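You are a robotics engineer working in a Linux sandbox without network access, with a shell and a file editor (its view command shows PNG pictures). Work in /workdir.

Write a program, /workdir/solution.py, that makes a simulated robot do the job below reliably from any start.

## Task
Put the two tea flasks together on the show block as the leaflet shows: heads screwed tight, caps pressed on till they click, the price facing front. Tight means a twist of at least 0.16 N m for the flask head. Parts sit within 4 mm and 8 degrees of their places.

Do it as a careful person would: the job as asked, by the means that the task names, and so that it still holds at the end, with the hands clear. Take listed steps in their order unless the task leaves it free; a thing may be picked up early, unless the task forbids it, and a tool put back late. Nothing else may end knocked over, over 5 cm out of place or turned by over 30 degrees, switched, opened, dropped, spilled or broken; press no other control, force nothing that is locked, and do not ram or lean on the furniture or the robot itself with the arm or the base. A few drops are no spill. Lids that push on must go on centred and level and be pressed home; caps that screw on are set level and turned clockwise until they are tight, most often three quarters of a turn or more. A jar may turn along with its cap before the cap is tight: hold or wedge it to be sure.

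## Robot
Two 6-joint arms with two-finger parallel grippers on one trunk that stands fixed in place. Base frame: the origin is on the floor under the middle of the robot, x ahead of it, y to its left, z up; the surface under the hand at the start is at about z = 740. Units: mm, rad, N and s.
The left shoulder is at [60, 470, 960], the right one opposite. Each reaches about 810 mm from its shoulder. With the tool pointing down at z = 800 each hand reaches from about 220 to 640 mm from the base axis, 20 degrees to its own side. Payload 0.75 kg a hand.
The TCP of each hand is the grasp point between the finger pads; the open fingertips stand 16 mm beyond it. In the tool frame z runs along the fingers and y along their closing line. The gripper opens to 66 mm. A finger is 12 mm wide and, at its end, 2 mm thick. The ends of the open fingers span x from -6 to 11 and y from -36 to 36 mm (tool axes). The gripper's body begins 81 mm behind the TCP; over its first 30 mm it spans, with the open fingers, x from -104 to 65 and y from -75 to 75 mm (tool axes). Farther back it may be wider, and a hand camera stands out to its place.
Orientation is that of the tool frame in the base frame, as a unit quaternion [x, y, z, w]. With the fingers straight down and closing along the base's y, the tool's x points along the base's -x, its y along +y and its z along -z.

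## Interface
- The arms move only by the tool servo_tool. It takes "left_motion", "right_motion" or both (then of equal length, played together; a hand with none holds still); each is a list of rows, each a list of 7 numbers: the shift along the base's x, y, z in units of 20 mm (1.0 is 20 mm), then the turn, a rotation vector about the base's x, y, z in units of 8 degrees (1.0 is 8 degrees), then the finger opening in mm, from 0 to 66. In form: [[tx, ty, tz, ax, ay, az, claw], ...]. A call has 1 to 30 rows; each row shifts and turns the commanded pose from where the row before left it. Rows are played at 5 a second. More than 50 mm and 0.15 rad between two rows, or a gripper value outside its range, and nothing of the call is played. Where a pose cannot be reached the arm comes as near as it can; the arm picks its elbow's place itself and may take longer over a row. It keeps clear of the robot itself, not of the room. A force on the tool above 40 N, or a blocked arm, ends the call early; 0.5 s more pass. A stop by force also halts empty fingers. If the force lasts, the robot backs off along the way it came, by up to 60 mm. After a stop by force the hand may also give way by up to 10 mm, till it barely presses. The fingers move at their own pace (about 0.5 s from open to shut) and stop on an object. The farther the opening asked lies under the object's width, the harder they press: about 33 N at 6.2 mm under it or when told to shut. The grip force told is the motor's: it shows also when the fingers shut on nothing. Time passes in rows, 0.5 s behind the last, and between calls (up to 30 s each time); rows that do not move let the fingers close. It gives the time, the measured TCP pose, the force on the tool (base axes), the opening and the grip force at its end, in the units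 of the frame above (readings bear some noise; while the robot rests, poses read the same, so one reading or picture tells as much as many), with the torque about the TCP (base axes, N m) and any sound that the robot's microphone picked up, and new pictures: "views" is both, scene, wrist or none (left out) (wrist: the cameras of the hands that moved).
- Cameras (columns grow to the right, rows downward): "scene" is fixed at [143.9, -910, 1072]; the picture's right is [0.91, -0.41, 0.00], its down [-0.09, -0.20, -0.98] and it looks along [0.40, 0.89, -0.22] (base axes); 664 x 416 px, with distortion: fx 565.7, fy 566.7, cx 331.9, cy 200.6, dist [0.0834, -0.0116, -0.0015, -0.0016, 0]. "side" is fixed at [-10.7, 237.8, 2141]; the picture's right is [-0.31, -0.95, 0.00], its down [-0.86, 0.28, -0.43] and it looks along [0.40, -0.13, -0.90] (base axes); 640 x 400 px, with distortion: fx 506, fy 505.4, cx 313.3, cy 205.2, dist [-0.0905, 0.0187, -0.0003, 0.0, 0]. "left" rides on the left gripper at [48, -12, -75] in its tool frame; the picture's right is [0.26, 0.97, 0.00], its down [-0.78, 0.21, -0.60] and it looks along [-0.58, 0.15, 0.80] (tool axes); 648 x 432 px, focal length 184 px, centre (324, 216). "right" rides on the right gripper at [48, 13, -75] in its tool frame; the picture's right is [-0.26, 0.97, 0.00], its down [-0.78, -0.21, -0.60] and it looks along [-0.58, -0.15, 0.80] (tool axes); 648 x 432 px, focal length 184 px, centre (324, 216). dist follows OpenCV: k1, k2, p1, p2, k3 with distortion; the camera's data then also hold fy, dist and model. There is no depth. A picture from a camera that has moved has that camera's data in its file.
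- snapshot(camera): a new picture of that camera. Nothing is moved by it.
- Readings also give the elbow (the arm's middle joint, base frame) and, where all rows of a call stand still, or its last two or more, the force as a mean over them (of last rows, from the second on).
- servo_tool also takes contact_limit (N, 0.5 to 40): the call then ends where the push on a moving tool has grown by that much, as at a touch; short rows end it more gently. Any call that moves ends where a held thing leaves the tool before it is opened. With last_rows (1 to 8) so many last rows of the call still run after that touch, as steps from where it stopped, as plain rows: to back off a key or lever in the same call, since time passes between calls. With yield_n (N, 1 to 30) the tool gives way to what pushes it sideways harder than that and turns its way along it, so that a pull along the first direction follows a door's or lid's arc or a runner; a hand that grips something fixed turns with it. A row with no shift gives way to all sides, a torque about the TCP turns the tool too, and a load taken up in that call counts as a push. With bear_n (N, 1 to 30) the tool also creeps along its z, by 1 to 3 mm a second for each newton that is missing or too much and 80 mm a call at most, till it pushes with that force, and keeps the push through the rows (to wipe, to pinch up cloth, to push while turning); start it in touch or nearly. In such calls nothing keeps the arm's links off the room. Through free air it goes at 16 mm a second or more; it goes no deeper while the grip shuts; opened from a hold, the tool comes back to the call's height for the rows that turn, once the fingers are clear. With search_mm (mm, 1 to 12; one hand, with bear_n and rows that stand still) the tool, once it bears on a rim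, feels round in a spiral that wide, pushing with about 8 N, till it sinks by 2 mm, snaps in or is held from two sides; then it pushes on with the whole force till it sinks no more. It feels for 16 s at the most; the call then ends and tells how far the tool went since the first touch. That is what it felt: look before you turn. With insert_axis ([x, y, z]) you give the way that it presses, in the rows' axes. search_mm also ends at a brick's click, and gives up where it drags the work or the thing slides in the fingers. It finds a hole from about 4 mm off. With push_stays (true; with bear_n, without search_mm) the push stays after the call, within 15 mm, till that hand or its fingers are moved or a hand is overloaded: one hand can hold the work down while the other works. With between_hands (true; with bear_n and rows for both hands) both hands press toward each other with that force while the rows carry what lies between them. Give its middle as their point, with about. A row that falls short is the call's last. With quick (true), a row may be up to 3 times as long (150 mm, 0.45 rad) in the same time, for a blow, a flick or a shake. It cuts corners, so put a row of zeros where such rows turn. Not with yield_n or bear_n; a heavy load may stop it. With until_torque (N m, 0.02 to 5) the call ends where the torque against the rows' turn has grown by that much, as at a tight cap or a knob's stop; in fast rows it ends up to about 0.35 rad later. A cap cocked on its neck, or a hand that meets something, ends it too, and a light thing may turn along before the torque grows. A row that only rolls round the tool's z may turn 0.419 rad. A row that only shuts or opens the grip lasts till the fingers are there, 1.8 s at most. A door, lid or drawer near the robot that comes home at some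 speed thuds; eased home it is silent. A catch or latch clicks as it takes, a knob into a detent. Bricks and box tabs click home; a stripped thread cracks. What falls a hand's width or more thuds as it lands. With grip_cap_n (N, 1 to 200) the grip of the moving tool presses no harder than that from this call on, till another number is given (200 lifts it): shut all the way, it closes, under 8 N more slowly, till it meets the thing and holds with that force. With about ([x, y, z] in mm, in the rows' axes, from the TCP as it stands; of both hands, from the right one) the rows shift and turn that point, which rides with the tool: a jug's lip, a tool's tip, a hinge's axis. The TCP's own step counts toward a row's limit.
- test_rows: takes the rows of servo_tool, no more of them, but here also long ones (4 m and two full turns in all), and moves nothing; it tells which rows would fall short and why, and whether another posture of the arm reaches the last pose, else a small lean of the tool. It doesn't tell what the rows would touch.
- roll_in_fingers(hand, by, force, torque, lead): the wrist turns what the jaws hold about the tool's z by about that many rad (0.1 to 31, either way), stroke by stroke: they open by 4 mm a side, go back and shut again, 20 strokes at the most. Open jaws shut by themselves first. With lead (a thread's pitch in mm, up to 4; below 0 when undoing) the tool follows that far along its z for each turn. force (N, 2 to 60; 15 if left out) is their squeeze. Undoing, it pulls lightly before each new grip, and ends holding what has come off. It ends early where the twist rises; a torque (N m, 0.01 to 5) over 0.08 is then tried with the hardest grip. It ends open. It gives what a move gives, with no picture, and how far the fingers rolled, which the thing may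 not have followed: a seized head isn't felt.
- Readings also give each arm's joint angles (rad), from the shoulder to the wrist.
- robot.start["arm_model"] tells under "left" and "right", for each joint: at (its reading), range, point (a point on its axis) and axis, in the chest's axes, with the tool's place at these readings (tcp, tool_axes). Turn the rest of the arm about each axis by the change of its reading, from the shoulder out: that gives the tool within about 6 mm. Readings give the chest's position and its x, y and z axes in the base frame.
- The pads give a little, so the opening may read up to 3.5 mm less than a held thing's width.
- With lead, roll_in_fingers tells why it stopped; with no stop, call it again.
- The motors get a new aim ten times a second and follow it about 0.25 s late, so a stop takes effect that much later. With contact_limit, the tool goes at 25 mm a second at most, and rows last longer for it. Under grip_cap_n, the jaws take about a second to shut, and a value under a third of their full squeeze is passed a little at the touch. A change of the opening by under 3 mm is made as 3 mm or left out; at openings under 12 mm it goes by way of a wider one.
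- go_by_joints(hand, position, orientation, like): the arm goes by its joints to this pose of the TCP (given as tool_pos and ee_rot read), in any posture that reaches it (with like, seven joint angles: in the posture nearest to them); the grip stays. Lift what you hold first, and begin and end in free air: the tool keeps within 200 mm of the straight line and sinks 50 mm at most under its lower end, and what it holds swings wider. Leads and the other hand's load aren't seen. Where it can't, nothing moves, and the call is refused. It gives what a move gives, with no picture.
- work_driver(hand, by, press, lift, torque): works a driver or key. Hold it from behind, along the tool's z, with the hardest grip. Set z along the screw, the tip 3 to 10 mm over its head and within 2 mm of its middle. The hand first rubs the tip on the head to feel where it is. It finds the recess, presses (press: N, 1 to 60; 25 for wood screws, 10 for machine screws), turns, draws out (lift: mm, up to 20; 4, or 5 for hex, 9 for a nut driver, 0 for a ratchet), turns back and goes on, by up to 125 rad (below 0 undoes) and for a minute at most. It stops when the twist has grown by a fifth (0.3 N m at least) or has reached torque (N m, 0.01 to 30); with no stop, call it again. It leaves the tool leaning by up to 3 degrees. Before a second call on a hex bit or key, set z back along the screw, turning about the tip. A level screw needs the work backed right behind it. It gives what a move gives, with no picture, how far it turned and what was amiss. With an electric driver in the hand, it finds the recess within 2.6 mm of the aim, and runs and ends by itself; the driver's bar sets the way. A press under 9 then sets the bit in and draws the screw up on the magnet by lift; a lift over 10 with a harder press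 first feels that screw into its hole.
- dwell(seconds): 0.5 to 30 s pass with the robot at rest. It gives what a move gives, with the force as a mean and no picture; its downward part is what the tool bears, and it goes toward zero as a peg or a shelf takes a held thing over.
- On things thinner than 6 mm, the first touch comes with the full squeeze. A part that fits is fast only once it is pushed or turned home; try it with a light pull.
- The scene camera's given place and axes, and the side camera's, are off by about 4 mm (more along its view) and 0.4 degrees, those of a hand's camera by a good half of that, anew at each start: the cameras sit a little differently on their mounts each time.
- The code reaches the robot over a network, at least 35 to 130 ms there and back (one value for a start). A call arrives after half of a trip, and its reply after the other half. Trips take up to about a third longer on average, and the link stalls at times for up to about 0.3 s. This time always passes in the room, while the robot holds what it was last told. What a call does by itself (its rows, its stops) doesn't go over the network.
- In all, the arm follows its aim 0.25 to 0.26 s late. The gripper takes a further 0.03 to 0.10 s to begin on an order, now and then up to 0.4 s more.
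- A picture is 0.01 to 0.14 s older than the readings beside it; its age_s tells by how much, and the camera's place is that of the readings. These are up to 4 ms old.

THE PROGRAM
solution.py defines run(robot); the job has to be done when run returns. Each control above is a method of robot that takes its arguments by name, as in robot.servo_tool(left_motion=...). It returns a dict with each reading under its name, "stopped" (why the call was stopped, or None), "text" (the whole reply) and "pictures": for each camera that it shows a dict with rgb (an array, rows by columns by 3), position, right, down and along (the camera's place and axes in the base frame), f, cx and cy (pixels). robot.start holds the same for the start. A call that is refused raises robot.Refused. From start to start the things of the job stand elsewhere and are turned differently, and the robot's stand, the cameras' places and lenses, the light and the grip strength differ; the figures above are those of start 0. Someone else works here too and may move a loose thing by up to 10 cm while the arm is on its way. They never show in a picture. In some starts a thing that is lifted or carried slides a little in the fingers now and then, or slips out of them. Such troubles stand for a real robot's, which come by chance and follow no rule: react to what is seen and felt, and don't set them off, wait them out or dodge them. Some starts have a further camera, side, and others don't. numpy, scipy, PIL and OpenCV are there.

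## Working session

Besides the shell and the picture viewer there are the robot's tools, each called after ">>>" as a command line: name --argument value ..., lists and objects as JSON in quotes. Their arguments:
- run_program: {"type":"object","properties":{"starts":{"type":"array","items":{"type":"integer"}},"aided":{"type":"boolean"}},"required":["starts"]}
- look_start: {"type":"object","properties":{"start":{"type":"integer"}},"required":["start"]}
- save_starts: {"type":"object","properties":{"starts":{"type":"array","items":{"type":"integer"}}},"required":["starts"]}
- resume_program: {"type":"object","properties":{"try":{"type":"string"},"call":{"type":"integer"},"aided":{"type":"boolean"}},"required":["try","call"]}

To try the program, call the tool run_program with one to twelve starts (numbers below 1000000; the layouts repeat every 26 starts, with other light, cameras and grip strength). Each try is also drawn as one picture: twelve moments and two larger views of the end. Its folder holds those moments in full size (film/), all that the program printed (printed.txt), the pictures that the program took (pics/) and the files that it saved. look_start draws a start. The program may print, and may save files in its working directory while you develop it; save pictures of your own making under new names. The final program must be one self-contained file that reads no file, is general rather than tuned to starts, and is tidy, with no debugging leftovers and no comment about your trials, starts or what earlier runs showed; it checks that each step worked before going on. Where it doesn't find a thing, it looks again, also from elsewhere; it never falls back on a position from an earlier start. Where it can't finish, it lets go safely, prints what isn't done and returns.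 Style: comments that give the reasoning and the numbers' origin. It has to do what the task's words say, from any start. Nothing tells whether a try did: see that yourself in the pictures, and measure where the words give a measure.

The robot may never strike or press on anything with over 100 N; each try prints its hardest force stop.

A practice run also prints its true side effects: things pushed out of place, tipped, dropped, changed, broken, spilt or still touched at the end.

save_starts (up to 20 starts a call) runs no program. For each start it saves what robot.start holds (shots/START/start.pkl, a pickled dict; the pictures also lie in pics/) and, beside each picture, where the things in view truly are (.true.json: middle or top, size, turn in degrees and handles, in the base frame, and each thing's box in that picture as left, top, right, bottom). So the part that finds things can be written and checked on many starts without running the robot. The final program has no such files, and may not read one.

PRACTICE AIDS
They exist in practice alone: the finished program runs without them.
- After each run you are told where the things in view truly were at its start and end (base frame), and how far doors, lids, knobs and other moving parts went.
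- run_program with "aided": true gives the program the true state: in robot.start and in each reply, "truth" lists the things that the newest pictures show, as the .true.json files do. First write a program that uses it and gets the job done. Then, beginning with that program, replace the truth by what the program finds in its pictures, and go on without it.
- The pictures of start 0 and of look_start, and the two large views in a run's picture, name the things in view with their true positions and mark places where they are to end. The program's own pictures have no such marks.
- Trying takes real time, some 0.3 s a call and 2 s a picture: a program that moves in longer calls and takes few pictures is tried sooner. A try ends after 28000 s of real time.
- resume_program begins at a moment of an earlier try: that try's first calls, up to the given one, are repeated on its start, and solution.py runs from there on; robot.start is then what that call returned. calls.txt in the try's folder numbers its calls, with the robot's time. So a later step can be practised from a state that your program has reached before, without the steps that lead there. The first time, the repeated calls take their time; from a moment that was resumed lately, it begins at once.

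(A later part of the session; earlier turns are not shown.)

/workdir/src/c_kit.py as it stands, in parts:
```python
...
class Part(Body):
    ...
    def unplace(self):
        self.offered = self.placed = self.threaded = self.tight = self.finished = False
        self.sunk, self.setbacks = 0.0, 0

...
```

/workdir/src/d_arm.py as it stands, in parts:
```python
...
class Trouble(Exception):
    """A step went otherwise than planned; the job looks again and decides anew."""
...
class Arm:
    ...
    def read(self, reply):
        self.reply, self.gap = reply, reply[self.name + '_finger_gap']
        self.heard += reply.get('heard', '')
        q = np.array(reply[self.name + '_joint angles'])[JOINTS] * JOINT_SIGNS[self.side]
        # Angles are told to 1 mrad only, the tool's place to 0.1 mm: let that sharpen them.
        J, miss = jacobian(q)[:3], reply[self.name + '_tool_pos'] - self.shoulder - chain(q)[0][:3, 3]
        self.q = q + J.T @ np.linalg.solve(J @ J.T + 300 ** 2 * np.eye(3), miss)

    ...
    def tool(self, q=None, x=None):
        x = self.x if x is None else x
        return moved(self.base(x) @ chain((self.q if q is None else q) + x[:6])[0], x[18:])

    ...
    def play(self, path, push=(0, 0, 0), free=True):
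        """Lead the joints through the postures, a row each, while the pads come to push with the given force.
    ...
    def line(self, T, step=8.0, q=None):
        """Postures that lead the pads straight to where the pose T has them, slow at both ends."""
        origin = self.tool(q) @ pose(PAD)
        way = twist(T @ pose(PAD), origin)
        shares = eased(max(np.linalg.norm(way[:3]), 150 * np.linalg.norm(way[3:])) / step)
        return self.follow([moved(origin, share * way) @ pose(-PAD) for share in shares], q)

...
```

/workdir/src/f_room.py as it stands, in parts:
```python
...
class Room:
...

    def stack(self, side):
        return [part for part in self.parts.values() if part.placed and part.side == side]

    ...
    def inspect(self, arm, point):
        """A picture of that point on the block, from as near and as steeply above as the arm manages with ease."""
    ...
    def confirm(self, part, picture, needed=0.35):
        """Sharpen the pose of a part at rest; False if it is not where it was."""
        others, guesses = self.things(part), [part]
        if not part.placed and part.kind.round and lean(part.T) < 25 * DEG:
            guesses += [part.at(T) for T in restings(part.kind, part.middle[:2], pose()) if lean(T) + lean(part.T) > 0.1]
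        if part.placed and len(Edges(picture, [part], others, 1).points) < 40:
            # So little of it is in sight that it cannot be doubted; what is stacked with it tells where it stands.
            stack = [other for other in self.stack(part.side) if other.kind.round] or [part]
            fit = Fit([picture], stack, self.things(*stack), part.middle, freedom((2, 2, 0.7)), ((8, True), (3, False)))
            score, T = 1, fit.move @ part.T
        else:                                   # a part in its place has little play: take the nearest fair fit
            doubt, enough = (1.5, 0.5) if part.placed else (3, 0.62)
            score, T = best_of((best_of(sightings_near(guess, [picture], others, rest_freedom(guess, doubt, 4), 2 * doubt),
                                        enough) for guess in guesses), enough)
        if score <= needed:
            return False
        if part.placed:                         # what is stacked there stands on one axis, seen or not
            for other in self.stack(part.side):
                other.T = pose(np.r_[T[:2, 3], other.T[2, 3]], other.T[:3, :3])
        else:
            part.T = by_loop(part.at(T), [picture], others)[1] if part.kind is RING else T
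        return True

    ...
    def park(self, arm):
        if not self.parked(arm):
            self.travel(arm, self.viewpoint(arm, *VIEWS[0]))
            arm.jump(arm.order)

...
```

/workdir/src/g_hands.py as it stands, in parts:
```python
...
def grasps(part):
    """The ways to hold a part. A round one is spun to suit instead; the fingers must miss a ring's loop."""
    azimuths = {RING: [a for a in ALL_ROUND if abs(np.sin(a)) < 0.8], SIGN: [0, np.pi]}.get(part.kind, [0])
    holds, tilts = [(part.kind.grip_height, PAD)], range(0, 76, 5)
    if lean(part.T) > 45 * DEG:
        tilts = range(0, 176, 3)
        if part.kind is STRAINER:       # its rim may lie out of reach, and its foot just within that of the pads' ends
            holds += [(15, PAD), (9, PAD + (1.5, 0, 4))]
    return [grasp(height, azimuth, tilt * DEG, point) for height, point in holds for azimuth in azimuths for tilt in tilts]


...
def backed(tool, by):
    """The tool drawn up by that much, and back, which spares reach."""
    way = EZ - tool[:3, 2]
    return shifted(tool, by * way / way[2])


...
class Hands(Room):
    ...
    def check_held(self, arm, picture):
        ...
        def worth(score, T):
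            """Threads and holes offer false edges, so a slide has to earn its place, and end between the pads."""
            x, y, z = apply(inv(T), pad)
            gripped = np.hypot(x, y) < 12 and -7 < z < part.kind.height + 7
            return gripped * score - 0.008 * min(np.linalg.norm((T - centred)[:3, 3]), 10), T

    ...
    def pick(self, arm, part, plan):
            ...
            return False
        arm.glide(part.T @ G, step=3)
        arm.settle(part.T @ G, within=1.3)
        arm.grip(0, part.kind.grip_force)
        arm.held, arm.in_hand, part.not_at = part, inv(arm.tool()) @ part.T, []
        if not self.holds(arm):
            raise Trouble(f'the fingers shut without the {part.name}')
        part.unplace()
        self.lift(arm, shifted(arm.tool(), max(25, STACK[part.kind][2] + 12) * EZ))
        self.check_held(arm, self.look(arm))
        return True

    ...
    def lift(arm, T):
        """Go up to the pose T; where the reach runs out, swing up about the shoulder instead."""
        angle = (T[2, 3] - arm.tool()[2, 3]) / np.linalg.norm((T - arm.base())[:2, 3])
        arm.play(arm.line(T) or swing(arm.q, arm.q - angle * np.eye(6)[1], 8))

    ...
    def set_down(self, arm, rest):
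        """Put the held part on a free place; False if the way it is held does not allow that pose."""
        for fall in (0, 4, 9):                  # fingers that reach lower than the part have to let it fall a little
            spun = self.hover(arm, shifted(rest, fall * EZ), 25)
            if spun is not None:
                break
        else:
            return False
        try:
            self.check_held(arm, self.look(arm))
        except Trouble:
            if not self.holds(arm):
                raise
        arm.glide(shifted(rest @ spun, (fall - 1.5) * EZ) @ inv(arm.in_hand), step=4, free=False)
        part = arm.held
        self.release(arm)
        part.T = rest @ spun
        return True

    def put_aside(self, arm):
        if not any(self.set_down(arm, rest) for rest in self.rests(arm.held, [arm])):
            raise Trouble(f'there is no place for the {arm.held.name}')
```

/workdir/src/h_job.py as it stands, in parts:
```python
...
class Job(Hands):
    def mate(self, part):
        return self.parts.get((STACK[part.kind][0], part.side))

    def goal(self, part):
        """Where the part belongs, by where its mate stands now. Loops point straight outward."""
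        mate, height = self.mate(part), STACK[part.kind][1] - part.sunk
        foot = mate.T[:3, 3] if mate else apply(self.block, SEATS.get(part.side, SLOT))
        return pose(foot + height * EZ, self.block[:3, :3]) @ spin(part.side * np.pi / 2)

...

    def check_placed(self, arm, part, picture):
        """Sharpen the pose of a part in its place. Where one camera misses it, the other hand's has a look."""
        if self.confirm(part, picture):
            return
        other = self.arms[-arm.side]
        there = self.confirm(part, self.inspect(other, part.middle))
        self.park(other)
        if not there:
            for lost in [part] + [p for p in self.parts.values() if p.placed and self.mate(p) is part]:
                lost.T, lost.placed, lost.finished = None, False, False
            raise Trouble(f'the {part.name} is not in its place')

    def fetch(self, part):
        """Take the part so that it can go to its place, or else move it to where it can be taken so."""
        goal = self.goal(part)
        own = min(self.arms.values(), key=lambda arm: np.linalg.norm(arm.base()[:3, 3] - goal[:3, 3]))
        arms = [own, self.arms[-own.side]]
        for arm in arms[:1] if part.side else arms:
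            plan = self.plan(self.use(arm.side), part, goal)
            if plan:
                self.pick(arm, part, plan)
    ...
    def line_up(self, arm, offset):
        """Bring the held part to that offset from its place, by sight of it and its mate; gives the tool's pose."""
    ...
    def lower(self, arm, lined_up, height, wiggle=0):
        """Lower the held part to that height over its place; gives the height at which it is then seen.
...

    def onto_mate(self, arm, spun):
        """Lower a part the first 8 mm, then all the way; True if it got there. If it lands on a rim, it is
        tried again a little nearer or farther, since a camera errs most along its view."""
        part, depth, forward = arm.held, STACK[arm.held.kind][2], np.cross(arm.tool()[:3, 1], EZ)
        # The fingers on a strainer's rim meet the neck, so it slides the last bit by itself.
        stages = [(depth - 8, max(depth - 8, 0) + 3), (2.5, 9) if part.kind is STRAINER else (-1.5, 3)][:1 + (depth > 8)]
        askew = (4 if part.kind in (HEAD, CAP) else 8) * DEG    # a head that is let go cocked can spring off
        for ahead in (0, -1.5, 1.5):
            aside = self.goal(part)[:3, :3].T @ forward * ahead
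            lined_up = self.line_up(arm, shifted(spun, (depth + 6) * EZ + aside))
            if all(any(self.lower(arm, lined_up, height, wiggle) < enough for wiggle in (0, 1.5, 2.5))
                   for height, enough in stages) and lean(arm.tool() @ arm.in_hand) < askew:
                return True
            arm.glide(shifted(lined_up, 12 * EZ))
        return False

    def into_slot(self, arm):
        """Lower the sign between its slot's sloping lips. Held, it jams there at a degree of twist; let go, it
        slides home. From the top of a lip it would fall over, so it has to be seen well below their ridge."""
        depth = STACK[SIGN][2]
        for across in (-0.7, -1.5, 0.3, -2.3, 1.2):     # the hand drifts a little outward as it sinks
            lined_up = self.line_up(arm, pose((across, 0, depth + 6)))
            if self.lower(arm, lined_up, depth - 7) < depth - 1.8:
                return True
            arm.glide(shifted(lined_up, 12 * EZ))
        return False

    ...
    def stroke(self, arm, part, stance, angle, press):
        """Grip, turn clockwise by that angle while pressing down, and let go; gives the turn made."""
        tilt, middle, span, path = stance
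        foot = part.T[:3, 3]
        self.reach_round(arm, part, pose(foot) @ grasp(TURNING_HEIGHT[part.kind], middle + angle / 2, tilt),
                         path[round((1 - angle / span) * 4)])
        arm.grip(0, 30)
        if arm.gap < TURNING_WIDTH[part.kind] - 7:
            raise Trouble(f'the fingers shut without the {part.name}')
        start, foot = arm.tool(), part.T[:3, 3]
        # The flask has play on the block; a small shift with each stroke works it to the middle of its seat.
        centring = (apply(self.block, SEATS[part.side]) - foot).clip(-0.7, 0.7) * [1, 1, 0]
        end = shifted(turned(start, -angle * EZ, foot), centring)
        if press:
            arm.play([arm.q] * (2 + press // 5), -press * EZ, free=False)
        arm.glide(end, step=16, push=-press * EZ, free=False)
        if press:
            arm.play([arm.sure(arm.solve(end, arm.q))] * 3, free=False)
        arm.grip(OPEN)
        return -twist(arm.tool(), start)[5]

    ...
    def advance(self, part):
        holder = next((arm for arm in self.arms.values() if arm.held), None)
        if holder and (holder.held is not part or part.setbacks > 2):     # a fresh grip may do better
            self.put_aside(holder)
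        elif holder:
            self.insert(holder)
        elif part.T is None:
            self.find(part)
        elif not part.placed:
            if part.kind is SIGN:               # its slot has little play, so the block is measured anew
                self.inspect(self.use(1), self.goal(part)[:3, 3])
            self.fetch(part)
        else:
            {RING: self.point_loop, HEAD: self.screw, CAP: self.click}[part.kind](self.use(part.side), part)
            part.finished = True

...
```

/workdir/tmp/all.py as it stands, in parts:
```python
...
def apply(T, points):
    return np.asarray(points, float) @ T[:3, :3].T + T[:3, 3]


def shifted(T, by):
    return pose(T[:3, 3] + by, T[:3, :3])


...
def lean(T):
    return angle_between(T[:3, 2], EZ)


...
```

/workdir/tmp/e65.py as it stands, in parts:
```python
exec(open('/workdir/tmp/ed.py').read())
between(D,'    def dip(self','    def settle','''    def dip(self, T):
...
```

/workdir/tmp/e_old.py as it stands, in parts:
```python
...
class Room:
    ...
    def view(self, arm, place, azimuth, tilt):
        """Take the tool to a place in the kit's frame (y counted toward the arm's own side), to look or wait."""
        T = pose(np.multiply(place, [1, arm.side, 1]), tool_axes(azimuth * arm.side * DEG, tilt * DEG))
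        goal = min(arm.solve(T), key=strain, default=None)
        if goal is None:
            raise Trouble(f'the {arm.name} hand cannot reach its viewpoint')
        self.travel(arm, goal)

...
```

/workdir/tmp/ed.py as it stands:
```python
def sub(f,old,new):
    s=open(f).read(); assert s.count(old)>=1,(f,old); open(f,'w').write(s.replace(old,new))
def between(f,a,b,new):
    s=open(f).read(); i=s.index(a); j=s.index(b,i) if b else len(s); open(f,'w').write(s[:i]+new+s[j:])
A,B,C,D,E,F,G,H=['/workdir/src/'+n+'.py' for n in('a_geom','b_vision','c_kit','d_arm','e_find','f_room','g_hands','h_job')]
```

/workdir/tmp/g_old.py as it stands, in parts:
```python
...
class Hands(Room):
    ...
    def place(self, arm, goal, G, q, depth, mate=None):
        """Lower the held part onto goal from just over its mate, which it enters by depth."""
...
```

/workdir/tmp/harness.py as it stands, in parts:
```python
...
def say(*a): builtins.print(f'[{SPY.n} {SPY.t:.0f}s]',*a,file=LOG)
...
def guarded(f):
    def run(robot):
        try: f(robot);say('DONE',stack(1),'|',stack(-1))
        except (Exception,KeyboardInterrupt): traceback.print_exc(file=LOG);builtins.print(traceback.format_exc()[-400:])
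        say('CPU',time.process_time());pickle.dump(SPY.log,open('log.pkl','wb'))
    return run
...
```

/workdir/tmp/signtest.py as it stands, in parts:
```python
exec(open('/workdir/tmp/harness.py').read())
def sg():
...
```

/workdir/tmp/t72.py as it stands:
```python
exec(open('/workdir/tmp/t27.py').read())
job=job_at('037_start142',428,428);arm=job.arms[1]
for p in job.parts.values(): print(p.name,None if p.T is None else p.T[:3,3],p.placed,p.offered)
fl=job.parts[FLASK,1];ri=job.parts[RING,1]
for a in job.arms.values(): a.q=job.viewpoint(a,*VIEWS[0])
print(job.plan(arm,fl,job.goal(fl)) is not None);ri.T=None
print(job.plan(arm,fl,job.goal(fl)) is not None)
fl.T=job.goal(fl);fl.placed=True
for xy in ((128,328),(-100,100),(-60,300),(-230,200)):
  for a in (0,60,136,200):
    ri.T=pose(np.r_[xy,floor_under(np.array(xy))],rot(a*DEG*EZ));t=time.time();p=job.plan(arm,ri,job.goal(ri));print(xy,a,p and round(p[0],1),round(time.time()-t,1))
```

```bash
cd /workdir; cp -r src src_bak_037; python3 - <<'E'
exec(open('/workdir/tmp/ed.py').read())
sub(F,"""        if score <= needed:
            return False
        if part.placed: ""","""        if score <= needed or part.placed and np.hypot(*(T[:3, 3] - self.seat(part))[:2]) > 8:  # twice a stack's play
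            return False
        if part.placed: """)
sub(F,"""    def stack(self, side):
""","""    def seat(self, part):
        return apply(self.block, SEATS.get(part.side, SLOT))

    def stack(self, side):
""")
sub(H,"""        foot = mate.T[:3, 3] if mate else apply(self.block, SEATS.get(part.side, SLOT))
""","""        foot = mate.T[:3, 3] if mate else self.seat(part)
""")
sub(H,"(apply(self.block, SEATS[part.side]) - foot)","(self.seat(part) - foot)")
between(H,"    def check_placed(","    def fetch(",'''    def check_placed(self, arm, part, picture=None):
        """Sharpen the pose of a part in its place. Where the picture does not bear it out, the other hand's
        camera has a look; that has a free view, so it can ask for a good fit."""
        if picture and self.confirm(part, picture):
            return
        other = self.arms[-arm.side]
        there = self.confirm(part, self.inspect(other, part.middle), FOUND)
        self.park(other)
        if not there:
            for lost in [part] + [p for p in self.parts.values() if p.offered and self.mate(p) is part]:
                lost.T, lost.placed, lost.finished = None, False, False
            raise Trouble(f'the {part.name} is not in its place')

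''')
between(H,"    def onto_mate(","    def into_slot(",'''    def back_out(self, arm, spun):
        """Draw the held part out of its place, levelling it first: cocked, it would take its mate along."""
        part, goal = arm.held, self.goal(arm.held) @ spun
        height = (arm.tool() @ arm.in_hand - goal)[2, 3]
        arm.play(arm.line(shifted(goal, height * EZ) @ inv(arm.in_hand), 3) or [arm.q], free=False)
        self.lift(arm, shifted(arm.tool(), (STACK[part.kind][2] + 18 - height) * EZ))
        if self.mate(part):
            self.check_placed(arm, self.mate(part))

    def onto_mate(self, arm, spun):
        """Lower a part the first 8 mm, then all the way; True if it got there. If it lands on a rim, it is
        tried again a little nearer or farther, since a camera errs most along its view."""
        part, depth, forward = arm.held, STACK[arm.held.kind][2], np.cross(arm.tool()[:3, 1], EZ)
        # The fingers on a strainer's rim meet the neck; once half way in, it slides the rest by itself.
        stages = [(depth - 8, max(depth - 8, 0) + 3), (2.5, 20) if part.kind is STRAINER else (-1.5, 3)][:1 + (depth > 8)]
        # A head that is let go cocked can spring off; the other parts right themselves.
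        askew = (4 if part.kind in (HEAD, CAP) else 15) * DEG
        for ahead in (0, -1.5, 1.5):
            aside = self.goal(part)[:3, :3].T @ forward * ahead
            lined_up = self.line_up(arm, shifted(spun, (depth + 6) * EZ + aside))
            if all(any(self.lower(arm, lined_up, height, wiggle) < enough for wiggle in (0, 1.5, 2.5))
                   for height, enough in stages) and lean(arm.tool() @ arm.in_hand) < askew:
                return True
            self.back_out(arm, spun)
        return False

''')
sub(H,"""        if holder and (holder.held is not part or part.setbacks > 2):     # a fresh grip may do better
            self.put_aside(holder)
""","""        # After some setbacks a fresh grip may do better, but the sign cannot stand by itself meanwhile.
        if holder and (holder.held is not part or part.setbacks > 2 and part.kind is not SIGN):
            self.put_aside(holder)
""")
sub(G,"""    if lean(part.T) > 45 * DEG:
        tilts = range(0, 176, 3)
""","""    if part.kind is RING and part.T[2, 3] < BOARD_TOP + 4:
        holds = [(2.5, PAD + (4, 0, 8))]    # off its stand it is too low for all but the fingertips
    elif lean(part.T) > 45 * DEG:
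        tilts = range(0, 176, 3)
""")
sub(G,"-7 < z < part.kind.height + 7","-7 < z < part.kind.height + 9")
sub(G,"""        self.lift(arm, shifted(arm.tool(), max(25, STACK[part.kind][2] + 12) * EZ))
        self.check_held""","""        # A part that lies is drawn toward the robot as it rises, or a slip could let it roll out of reach.
        rise = max(25, STACK[part.kind][2] + 12)
        self.lift(arm, backed(arm.tool(), rise) if lean(part.T) > 45 * DEG else shifted(arm.tool(), rise * EZ))
        self.check_held""")
sub(G,"""        part.T = rest @ spun
        return True
""","""        part.T = rest @ spun
        part.unplace()
        return True
""")
E
python3 tmp/t72.py | tail -16
cat > solution.py <<'E'
exec(open('/workdir/tmp/harness.py').read())
# stress: every part is put aside once, and backed out of its place once
_ins=Job.insert;ASIDE=set();OUT=set()
def insert(s,arm):
    p=arm.held
    if p.kind is not SIGN and p.name not in ASIDE: ASIDE.add(p.name);say('TEST aside');return s.put_aside(arm)
    return _ins(s,arm)
Job.insert=insert
_om=Job.onto_mate
def onto_mate(s,arm,spun):
    r=_om(s,arm,spun);p=arm.held
    if r and p.name not in OUT: OUT.add(p.name);say('TEST back out');s.back_out(arm,spun);return _om(s,arm,spun)
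    return r
Job.onto_mate=onto_mate
run=guarded(whole)
E
```

```text
(128, 328) 0 7.5 1.2
(128, 328) 60 None 0.7
(128, 328) 136 5.5 1.6
(128, 328) 200 7.5 1.2
(-100, 100) 0 8.3 2.0
(-100, 100) 60 3.3 1.2
(-100, 100) 136 3.4 1.6
(-100, 100) 200 7.2 1.8
(-60, 300) 0 7.5 2.4
(-60, 300) 60 5.6 2.2
(-60, 300) 136 3.0 1.2
(-60, 300) 200 3.5 1.5
(-230, 200) 0 3.5 1.8
(-230, 200) 60 3.0 1.5
(-230, 200) 136 6.3 2.5
(-230, 200) 200 3.5 1.5
```

>>> run_program --starts '[142,152,156,158,167,171]' --aided true

```text
start 142: the program ran to its end; ended at 2450 s after 1011 calls; force stops 3, the hardest at 40 N; side effects: none; picture: runs/038_start142/film.png
truly, at the start (base frame, mm): flask boot middle [407.0, 43.0, 761.0], turned 134.0 degrees; tea flask middle [643.0, 150.0, 813.0], turned -90.0 degrees; tea strainer middle [535.0, 336.0, 773.0], turned -173.0 degrees; carry ring middle [484.0, 125.0, 759.0], turned 0.0 degrees; flask boot middle [441.0, -142.0, 761.0], turned 18.0 degrees; tea flask middle [643.0, -250.0, 813.0], turned -90.0 degrees; tea strainer middle [714.0, -376.0, 773.0], turned 149.0 degrees; carry ring middle [484.0, -225.0, 759.0], turned 0.0 degrees; price sign middle [428.0, -50.0, 772.0], turned -90.0 degrees; flask head middle [643.0, 330.0, 766.0], turned -90.0 degrees; spout cap middle [473.0, 320.0, 757.0], turned -90.0 degrees; flask head middle [625.0, -396.0, 766.0], turned -44.0 degrees; spout cap middle [473.0, -420.0, 757.0], turned -90.0 degrees; blue kit board middle [553.0, -50.0, 750.0], turned -90.0 degrees; show block middle [575.0, -50.0, 760.0], turned -90.0 degrees
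truly, at the end (base frame, mm): flask boot middle [591.0, 12.0, 773.0], turned -162.0 degrees; tea flask middle [591.0, 11.0, 829.0], turned 159.0 degrees; tea strainer middle [591.0, 12.0, 877.0], turned 164.0 degrees; carry ring middle [591.0, 23.0, 879.0], turned 92.0 degrees; flask boot middle [591.0, -109.0, 773.0], turned 10.0 degrees; tea flask middle [591.0, -109.0, 829.0], turned -80.0 degrees; tea strainer middle [590.0, -110.0, 877.0], turned 171.0 degrees; carry ring middle [590.0, -120.0, 879.0], turned -91.0 degrees; price sign middle [430.0, -53.0, 772.0], turned -90.0 degrees; flask head middle [591.0, 11.0, 906.0], turned -95.0 degrees; spout cap middle [473.0, 320.0, 757.0], turned -90.0 degrees; flask head middle [625.0, -396.0, 766.0], turned -44.0 degrees; spout cap middle [473.0, -420.0, 757.0], turned -90.0 degrees; grey tub middle [418.0, -725.0, 760.0], turned -90.0 degrees; security tag middle [248.0, -740.0, 750.0], turned -110.0 degrees; blue kit board middle [553.0, -50.0, 750.0], turned -90.0 degrees
[453 763s] the left strainer sits oddly in the fingers.
[652 1104s] the left flask is not in its place.
[656 1117s] the left arm stopped: stopped in row 14 (left hand): the force on the tool p
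[660 1128s] the left arm stopped: stopped in row 13 (left hand): the force on the tool p
[664 1138s] the left arm stopped: stopped in row 12 (left hand): the force on the tool p
[715 1247s] the left flask does not sit right.
occurred:

Traceback (most recent call last):
  File "<string>", line 113, in run
  File "<string>", line 110, in whole
  File "/workdir/src/h_job.py", line 469, in run
    job.work()
    ~~~~~~~~^^
  File "/workdir/src/h_job.py", line 427, in work
    print(f'Trying again: {trouble}.')
    ~~~~~^^^^^^^^^^^^^^^^^^^^^^^^^^^^^
  File "<string>", line 25, in print
KeyboardInterrupt: too much trouble

start 152: the program ran to its end; ended at 1327 s after 637 calls; force stops 0; side effects: none; picture: runs/038_start152/film.png
truly, at the start (base frame, mm): flask boot middle [375.0, 334.0, 759.0], turned -61.0 degrees; tea flask middle [643.0, 250.0, 813.0], turned -90.0 degrees; tea strainer middle [778.0, 350.0, 758.0], turned -84.0 degrees; carry ring middle [484.0, 225.0, 759.0], turned 0.0 degrees; flask boot middle [379.0, -138.0, 760.0], turned 175.0 degrees; tea flask middle [633.0, -150.0, 813.0], turned 82.0 degrees; tea strainer middle [717.0, -256.0, 773.0], turned -70.0 degrees; carry ring middle [484.0, -125.0, 759.0], turned 0.0 degrees; price sign middle [428.0, 50.0, 772.0], turned -90.0 degrees; flask head middle [660.0, 418.0, 766.0], turned -95.0 degrees; spout cap middle [473.0, 420.0, 757.0], turned -90.0 degrees; flask head middle [634.0, -340.0, 766.0], turned -33.0 degrees; spout cap middle [473.0, -320.0, 757.0], turned -90.0 degrees; blue kit board middle [553.0, 50.0, 750.0], turned -90.0 degrees; show block middle [576.0, 50.0, 760.0], turned -90.0 degrees
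truly, at the end (base frame, mm): flask boot middle [592.0, 109.0, 773.0], turned -52.0 degrees; tea flask middle [593.0, 108.0, 829.0], turned -120.0 degrees; tea strainer middle [592.0, 108.0, 877.0], turned -85.0 degrees; carry ring middle [593.0, 120.0, 879.0], turned 91.0 degrees; flask boot middle [592.0, -10.0, 773.0], turned 32.0 degrees; tea flask middle [591.0, -9.0, 829.0], turned 91.0 degrees; tea strainer middle [333.0, -89.0, 765.0], turned -20.0 degrees; carry ring middle [592.0, -21.0, 879.0], turned -87.0 degrees; price sign middle [428.0, 50.0, 772.0], turned -90.0 degrees; flask head middle [660.0, 418.0, 766.0], turned -95.0 degrees; spout cap middle [473.0, 420.0, 757.0], turned -90.0 degrees; flask head middle [634.0, -340.0, 766.0], turned -33.0 degrees; spout cap middle [473.0, -320.0, 757.0], turned -90.0 degrees; grey tub middle [418.0, -625.0, 760.0], turned -90.0 degrees; security tag middle [248.0, -640.0, 750.0], turned -110.0 degrees; blue kit board middle [553.0, 50.0, 750.0], turned -90.0 degrees
[637 1327s] Given up: the right strainer failed again and again. Not done: right straine

start 156: the program ran to its end; ended at 1440 s after 769 calls; force stops 1, the hardest at 40 N; side effects: none; picture: runs/038_start156/film.png
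truly, at the start (base frame, mm): flask boot middle [404.0, 378.0, 761.0], turned -73.0 degrees; tea flask middle [648.0, 217.0, 813.0], turned 51.0 degrees; tea strainer middle [561.0, 357.0, 773.0], turned 26.0 degrees; carry ring middle [484.0, 175.0, 759.0], turned 0.0 degrees; flask boot middle [323.0, -113.0, 753.0], turned 39.0 degrees; tea flask middle [634.0, -217.0, 813.0], turned 39.0 degrees; tea strainer middle [709.0, -303.0, 773.0], turned -123.0 degrees; carry ring middle [484.0, -175.0, 759.0], turned 0.0 degrees; price sign middle [428.0, 0.0, 772.0], turned -90.0 degrees; flask head middle [649.0, 393.0, 766.0], turned -23.0 degrees; spout cap middle [473.0, 370.0, 757.0], turned -90.0 degrees; flask head middle [659.0, -396.0, 766.0], turned 137.0 degrees; spout cap middle [473.0, -370.0, 757.0], turned -90.0 degrees; blue kit board middle [553.0, 0.0, 750.0], turned -90.0 degrees; show block middle [576.0, 0.0, 760.0], turned -90.0 degrees
truly, at the end (base frame, mm): flask boot middle [563.0, -10.0, 781.0], turned -160.0 degrees; tea flask middle [671.0, 36.0, 774.0], turned 73.0 degrees; tea strainer middle [420.0, 15.0, 766.0], turned 88.0 degrees; carry ring middle [332.0, 57.0, 748.0], turned 89.0 degrees; flask boot middle [549.0, -117.0, 773.0], turned 5.0 degrees; tea flask middle [549.0, -117.0, 829.0], turned 56.0 degrees; tea strainer middle [548.0, -117.0, 877.0], turned -91.0 degrees; carry ring middle [550.0, -128.0, 879.0], turned -84.0 degrees; price sign middle [402.0, -58.0, 772.0], turned -87.0 degrees; flask head middle [304.0, 120.0, 761.0], turned 78.0 degrees; spout cap middle [422.0, 352.0, 757.0], turned -86.0 degrees; flask head middle [656.0, -401.0, 766.0], turned 141.0 degrees; spout cap middle [469.0, -386.0,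 757.0], turned -86.0 degrees; blue kit board middle [525.0, -12.0, 750.0], turned -86.0 degrees; show block middle [527.0, -58.0, 760.0], turned -83.0 degrees; flask leaflet middle [837.0, 0.0, 873.0], turned -90.0 degrees
[414 695s] the left arm stopped: stopped in row 12 (left hand): the held thing left the
[440 763s] the left arm stopped: stopped in row 8 (left hand): the held thing left the 
[444 774s] the left strainer is not in the fingers.
[558 982s] the right strainer sits oddly in the fingers.
[668 1188s] the left flask is not in its place.
[672 1202s] the left arm stopped: stopped in row 15 (left hand): the force on the tool p
occurred:

Traceback (most recent call last):
  File "<string>", line 113, in run
  File "<string>", line 110, in whole
  File "/workdir/src/h_job.py", line 469, in run
    job.work()
    ~~~~~~~~^^
  File "/workdir/src/h_job.py", line 427, in work
    print(f'Trying again: {trouble}.')
    ~~~~~^^^^^^^^^^^^^^^^^^^^^^^^^^^^^
  File "<string>", line 25, in print
KeyboardInterrupt: too much trouble

start 158: the program ran to its end; ended at 2204 s after 1289 calls; force stops 0; side effects: none; picture: runs/038_start158/film.png
truly, at the start (base frame, mm): flask boot middle [368.0, 189.0, 758.0], turned 103.0 degrees; tea flask middle [651.0, 192.0, 813.0], turned 77.0 degrees; tea strainer middle [548.0, 352.0, 773.0], turned -124.0 degrees; carry ring middle [484.0, 175.0, 759.0], turned 0.0 degrees; flask boot middle [473.0, -275.0, 761.0], turned -90.0 degrees; tea flask middle [654.0, -210.0, 813.0], turned 64.0 degrees; tea strainer middle [557.0, -410.0, 773.0], turned -98.0 degrees; carry ring middle [484.0, -175.0, 759.0], turned 0.0 degrees; price sign middle [428.0, 0.0, 772.0], turned -90.0 degrees; flask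 head middle [643.0, 380.0, 766.0], turned -90.0 degrees; spout cap middle [473.0, 370.0, 757.0], turned -90.0 degrees; flask head middle [655.0, -395.0, 766.0], turned 178.0 degrees; spout cap middle [463.0, -380.0, 757.0], turned -123.0 degrees; blue kit board middle [553.0, 0.0, 750.0], turned -90.0 degrees; show block middle [576.0, 0.0, 760.0], turned -90.0 degrees
truly, at the end (base frame, mm): flask boot middle [592.0, 61.0, 773.0], turned -78.0 degrees; tea flask middle [592.0, 62.0, 829.0], turned 73.0 degrees; tea strainer middle [593.0, 62.0, 877.0], turned -159.0 degrees; carry ring middle [593.0, 72.0, 879.0], turned 90.0 degrees; flask boot middle [591.0, -59.0, 773.0], turned -165.0 degrees; tea flask middle [591.0, -58.0, 829.0], turned 45.0 degrees; tea strainer middle [591.0, -57.0, 877.0], turned 91.0 degrees; carry ring middle [590.0, -68.0, 879.0], turned -91.0 degrees; price sign middle [533.0, 1.0, 784.0], turned -90.0 degrees; flask head middle [592.0, 62.0, 902.0], turned -154.0 degrees; spout cap middle [592.0, 62.0, 918.0], turned -118.0 degrees; flask head middle [591.0, -58.0, 902.0], turned 141.0 degrees; spout cap middle [591.0, -58.0, 918.0], turned -74.0 degrees; grey tub middle [418.0, -675.0, 760.0], turned -90.0 degrees; blue kit board middle [553.0, 0.0, 750.0], turned -90.0 degrees; show block middle [576.0, 1.0, 760.0], turned -90.0 degrees
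[1289 2204s] Done: both flasks and the price sign stand on the show block.

start 167: the program ran to its end; ended at 1834 s after 933 calls; force stops 0; side effects: none; picture: runs/038_start167/film.png
truly, at the start (base frame, mm): flask boot middle [386.0, 377.0, 761.0], turned 77.0 degrees; tea flask middle [643.0, 250.0, 813.0], turned -90.0 degrees; tea strainer middle [541.0, 443.0, 773.0], turned -17.0 degrees; carry ring middle [484.0, 225.0, 759.0], turned 0.0 degrees; flask boot middle [473.0, -225.0, 761.0], turned -90.0 degrees; tea flask middle [643.0, -150.0, 813.0], turned -90.0 degrees; tea strainer middle [543.0, -226.0, 773.0], turned -146.0 degrees; carry ring middle [484.0, -125.0, 759.0], turned 0.0 degrees; price sign middle [428.0, 50.0, 772.0], turned -90.0 degrees; flask head middle [643.0, 430.0, 766.0], turned -90.0 degrees; spout cap middle [473.0, 420.0, 757.0], turned -90.0 degrees; flask head middle [643.0, -330.0, 766.0], turned -90.0 degrees; spout cap middle [473.0, -320.0, 757.0], turned -90.0 degrees; blue kit board middle [553.0, 50.0, 750.0], turned -90.0 degrees; show block middle [575.0, 50.0, 760.0], turned -90.0 degrees
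truly, at the end (base frame, mm): flask boot middle [575.0, 129.0, 773.0], turned -8.0 degrees; tea flask middle [575.0, 129.0, 829.0], turned -105.0 degrees; tea strainer middle [575.0, 129.0, 877.0], turned -44.0 degrees; carry ring middle [577.0, 140.0, 879.0], turned 81.0 degrees; flask boot middle [624.0, 19.0, 770.0], turned -113.0 degrees; tea flask middle [455.0, -229.0, 813.0], turned 152.0 degrees; tea strainer middle [455.0, -228.0, 861.0], turned -176.0 degrees; carry ring middle [452.0, -217.0, 863.0], turned 107.0 degrees; price sign middle [428.0, 56.0, 772.0], turned -90.0 degrees; flask head middle [575.0, 129.0, 902.0], turned 67.0 degrees; spout cap middle [473.0, 420.0, 757.0], turned -90.0 degrees; flask head middle [455.0, -229.0, 890.0], turned -174.0 degrees; spout cap middle [473.0, -320.0, 757.0], turned -90.0 degrees; grey tub middle [418.0, -625.0, 760.0], turned -90.0 degrees; show block middle [552.0, 73.0, 760.0], turned -98.0 degrees; security tag middle [248.0, -640.0, 750.0], turned -110.0 degrees
[421 696s] the left strainer sits oddly in the fingers.
[777 1301s] the right flask is not in its place.
[810 1392s] the show block has moved.
[823 1414s] the right boot is not in its place.
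[929 1817s] the right boot is nowhere to be seen.
[933 1834s] Given up: the right boot failed again and again. Not done: right boot, right

start 171: the program ran to its end; ended at 986 s after 325 calls; force stops 0; side effects: none; picture: runs/038_start171/film.png
truly, at the start (base frame, mm): flask boot middle [444.0, 360.0, 761.0], turned 4.0 degrees; tea flask middle [693.0, 150.0, 813.0], turned -90.0 degrees; tea strainer middle [626.0, 322.0, 773.0], turned 117.0 degrees; carry ring middle [534.0, 125.0, 759.0], turned 0.0 degrees; flask boot middle [412.0, -293.0, 758.0], turned 178.0 degrees; tea flask middle [693.0, -250.0, 813.0], turned -90.0 degrees; tea strainer middle [599.0, -307.0, 773.0], turned 94.0 degrees; carry ring middle [534.0, -225.0, 759.0], turned 0.0 degrees; price sign middle [478.0, -50.0, 772.0], turned -90.0 degrees; flask head middle [693.0, 330.0, 766.0], turned -90.0 degrees; spout cap middle [523.0, 320.0, 757.0], turned -90.0 degrees; flask head middle [693.0, -430.0, 766.0], turned -90.0 degrees; spout cap middle [529.0, -438.0, 757.0], turned 54.0 degrees; blue kit board middle [603.0, -50.0, 750.0], turned -90.0 degrees; show block middle [626.0, -50.0, 760.0], turned -90.0 degrees
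truly, at the end (base frame, mm): flask boot middle [636.0, 13.0, 773.0], turned -19.0 degrees; tea flask middle [636.0, 14.0, 829.0], turned -93.0 degrees; tea strainer middle [626.0, 322.0, 773.0], turned 117.0 degrees; carry ring middle [395.0, 149.0, 743.0], turned -1.0 degrees; flask boot middle [639.0, -107.0, 773.0], turned 114.0 degrees; tea flask middle [640.0, -107.0, 829.0], turned -79.0 degrees; tea strainer middle [599.0, -307.0, 773.0], turned 94.0 degrees; carry ring middle [534.0, -225.0, 759.0], turned 0.0 degrees; price sign middle [478.0, -50.0, 772.0], turned -90.0 degrees; flask head middle [693.0, 330.0, 766.0], turned -90.0 degrees; spout cap middle [523.0, 320.0, 757.0], turned -90.0 degrees; flask head middle [693.0, -430.0, 766.0], turned -90.0 degrees; spout cap middle [529.0, -438.0, 757.0], turned 54.0 degrees; blue kit board middle [603.0, -50.0, 750.0], turned -90.0 degrees; show block middle [624.0, -47.0, 760.0], turned -88.0 degrees; grey tub middle [468.0, -725.0, 760.0], turned -90.0 degrees
[253 488s] the left carry ring cannot be taken where it lies.
[259 529s] the left carry ring cannot be taken where it lies.
[265 571s] the left carry ring cannot be taken where it lies.
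[271 612s] the left carry ring cannot be taken where it lies.
[277 654s] the left carry ring cannot be taken where it lies.
[283 695s] the left carry ring cannot be taken where it lies.
occurred:

Traceback (most recent call last):
  File "<string>", line 113, in run
  File "<string>", line 110, in whole
  File "/workdir/src/h_job.py", line 469, in run
    job.work()
    ~~~~~~~~^^
  File "/workdir/src/h_job.py", line 427, in work
    print(f'Trying again: {trouble}.')
    ~~~~~^^^^^^^^^^^^^^^^^^^^^^^^^^^^^
  File "<string>", line 25, in print
KeyboardInterrupt: too much trouble
```

```bash
cd /workdir; f(){ awk -F'[][ ]' -v a=$2 -v b=$3 '$2>=a && $2<=b' runs/038_start$1/dev.txt | awk '/plan/{c++; if(c>2) next} {print}' | grep -v "settle\|block\|from " | cut -c1-150; echo; }; f 142 636 668; f 156 652 673; f 167 762 780;  f 152 570 590
```

```text
[638 1078s]  held  0.68/1 gap 50.1 pad [-0.7 -0.8 13. ] e-t [ 3.   1.9 -1.3] tilt 1/3 z908
[638 1078s]  rest left flask True 0.68/0 e-t [  5.6  -2.2 -22. ] tilt 0/3 z784
[640 1080s]  held  0.68/1 gap 50.1 pad [-0.3 -0.6 12.4] e-t [ 2.5  2.6 -0.8] tilt 1/4 z907
[643 1086s]  held  0.68/1 gap 50.1 pad [-0.2 -0.5 12.3] e-t [ 2.4  2.1 -1.4] tilt 1/5 z907
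[646 1092s]  held  0.63/10 gap 50.1 pad [-0.4 -0.5 12.3] e-t [ 2.8  2.3 -0.7] tilt 1/6 z906
[650 1099s]  inspect right [-147.4 -133.2  136.9] 0.75
[650 1099s]  rest left flask False 0.25/12 e-t [  5.6  -6.2 -31. ] tilt 0/6 z792
[652 1104s] PRINT Trying again: the left flask is not in its place.
[653 1105s] == left flask  ['left'] pics 210
[655 1111s]  held  0.46/150 gap 51.0 pad [-5.   1.  11.4] e-t [12.  -8.6  7.3] tilt 5/84 z759
[657 1118s] == left flask  ['left'] pics 211
[659 1121s]  held  0.43/150 gap 51.0 pad [-6.3  0.3 12.1] e-t [ 11.1 -12.8   6.1] tilt 1/84 z759
[661 1129s] == left flask  ['left'] pics 212
[663 1132s]  held raised 0.42/150 gap 51.0 pad [-6.3  0.3 12.1] e-t [  8.2 -13.8   5.6] tilt 1/84 z759
[665 1139s] == left flask  ['left'] pics 213
[667 1142s]  held  0.44/150 gap 51.0 pad [-9.8  0.1 11.7] e-t [  5.9 -19.9   4.6] tilt 7/85 z759

[652 1160s]  inspect right [-147.5 -150.8  213.2] 0.83
[652 1160s]  rest left flask True 0.77/0 e-t [  1.1  -0.2 -26. ] tilt 0/0 z790
[655 1165s]  held  0.64/10 gap 50.2 pad [ 0.2  0.5 15.9] e-t [-0.4 -0.2 -9.3] tilt 6/0 z917
[655 1165s]  rest left flask True 0.68/1 e-t [ -0.6   1.3 -29. ] tilt 0/0 z793
[657 1168s]  held  0.65/10 gap 50.2 pad [ 0.1  0.6 16. ] e-t [ 1.3  0.4 -2.2] tilt 0/6 z904
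[657 1168s]  rest left flask True 0.65/0 e-t [ -2.2   1.4 -19. ] tilt 0/6 z780
[661 1174s]  held  0.65/10 gap 50.2 pad [-0.   0.4 15.9] e-t [ 1.6  0.3 -2. ] tilt 1/6 z907
[661 1174s]  rest left flask True 0.65/0 e-t [ -3.7   2.5 -22. ] tilt 0/6 z783
[664 1178s]  held  0.64/10 gap 50.2 pad [ 0.   0.5 15.9] e-t [ 1.8  0.3 -2.4] tilt 0/6 z907
[664 1178s]  rest left flask False 0.64/0 e-t [ -5.7   5.5 -22. ] tilt 0/6 z783
[666 1183s]  inspect right [-137.6 -141.2  138.7] 0.80
[666 1183s]  rest left flask False 0.34/12 e-t [ -5.7   5.5 -22. ] tilt 0/6 z783
[668 1188s] PRINT Trying again: the left flask is not in its place.
[669 1189s] == left flask  ['left'] pics 208
[671 1196s]   look 0.22 [0. 0. 0.]
[671 1196s]  held raised 0.38/150 gap 50.8 pad [ 0.   0.5 15.9] e-t [ 6.2 -8.1  0.7] tilt 1/82 z759
[673 1203s] == left flask  ['left'] pics 209

[762 1274s]  held  0.62/10 gap 50.5 pad [ 2.   0.1 13.5] e-t [-0.3 -3.4 -0.4] tilt 1/0 z901
[762 1274s]  rest right flask True 0.62/0 e-t [ 0.9 -2.5  0. ] tilt 0/0 z764
[767 1283s]  held  0.61/10 gap 50.5 pad [ 2.1  0.1 13.5] e-t [-0.4 -3.3  0.2] tilt 0/0 z908
[767 1283s]  rest right flask True 0.61/0 e-t [ 0.6 -2.8  0. ] tilt 0/0 z764
[769 1286s]  held  0.62/10 gap 50.5 pad [ 1.8  0.2 14.2] e-t [ 0.3 -3.7 -0.9] tilt 2/1 z891
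[771 1288s]  held  0.63/10 gap 50.5 pad [ 1.9  0.2 14.2] e-t [ 0.2 -2.9 -0.5] tilt 1/0 z888
[771 1288s] TEST back out
[775 1295s]  inspect left [-148.1  134.   133.8] 0.81
[775 1295s]  rest right flask False 0.48/12 e-t [  0.6  -5.8 -30. ] tilt 0/0 z794
[777 1301s] PRINT Trying again: the right flask is not in its place.
[778 1302s] == right flask  ['right'] pics 236
[780 1307s]  held raised 0.39/150 gap 51.8 pad [ 1.9  0.2 14.2] e-t [6.7 3.1 8.2] tilt 2/95 z749

[570 1085s]  rest right strainer False 0.01/12 e-t [ 0.2  1.5 -0. ] tilt 0/0 z740
[570 1085s]  spot right strainer False 0.35/75 
[570 1085s] == right strainer  [] pics 191
[573 1094s]  spot right strainer False 0.00/37 
[575 1098s]  spot right strainer False 0.00/37 
[577 1104s]  spot right strainer False 0.23/125 
[579 1114s]  spot right strainer False 0.23/113 
[581 1126s]  spot right strainer True 0.72/8 e-t [0.1 1.7 0.2] tilt 0/0 z740
[581 1126s] == right strainer  [] pics 196
[581 1126s]  plan right right strainer to [ 16.3 -58.6 851.6] cost 0.5 tilt 45 world tilt 45 az 60 [ 9.   4.4 22.3 -2.2 -3.7  1.8]
[583 1132s]  rest right strainer False 0.02/12 e-t [0.1 1.7 0.2] tilt 0/0 z740
[583 1132s]  spot right strainer False 0.31/75 
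[583 1132s] == right strainer  [] pics 197
[586 1142s]  spot right strainer False 0.00/37 
[588 1146s]  spot right strainer False 0.00/37 
[590 1152s]  spot right strainer False 0.23/125 
```

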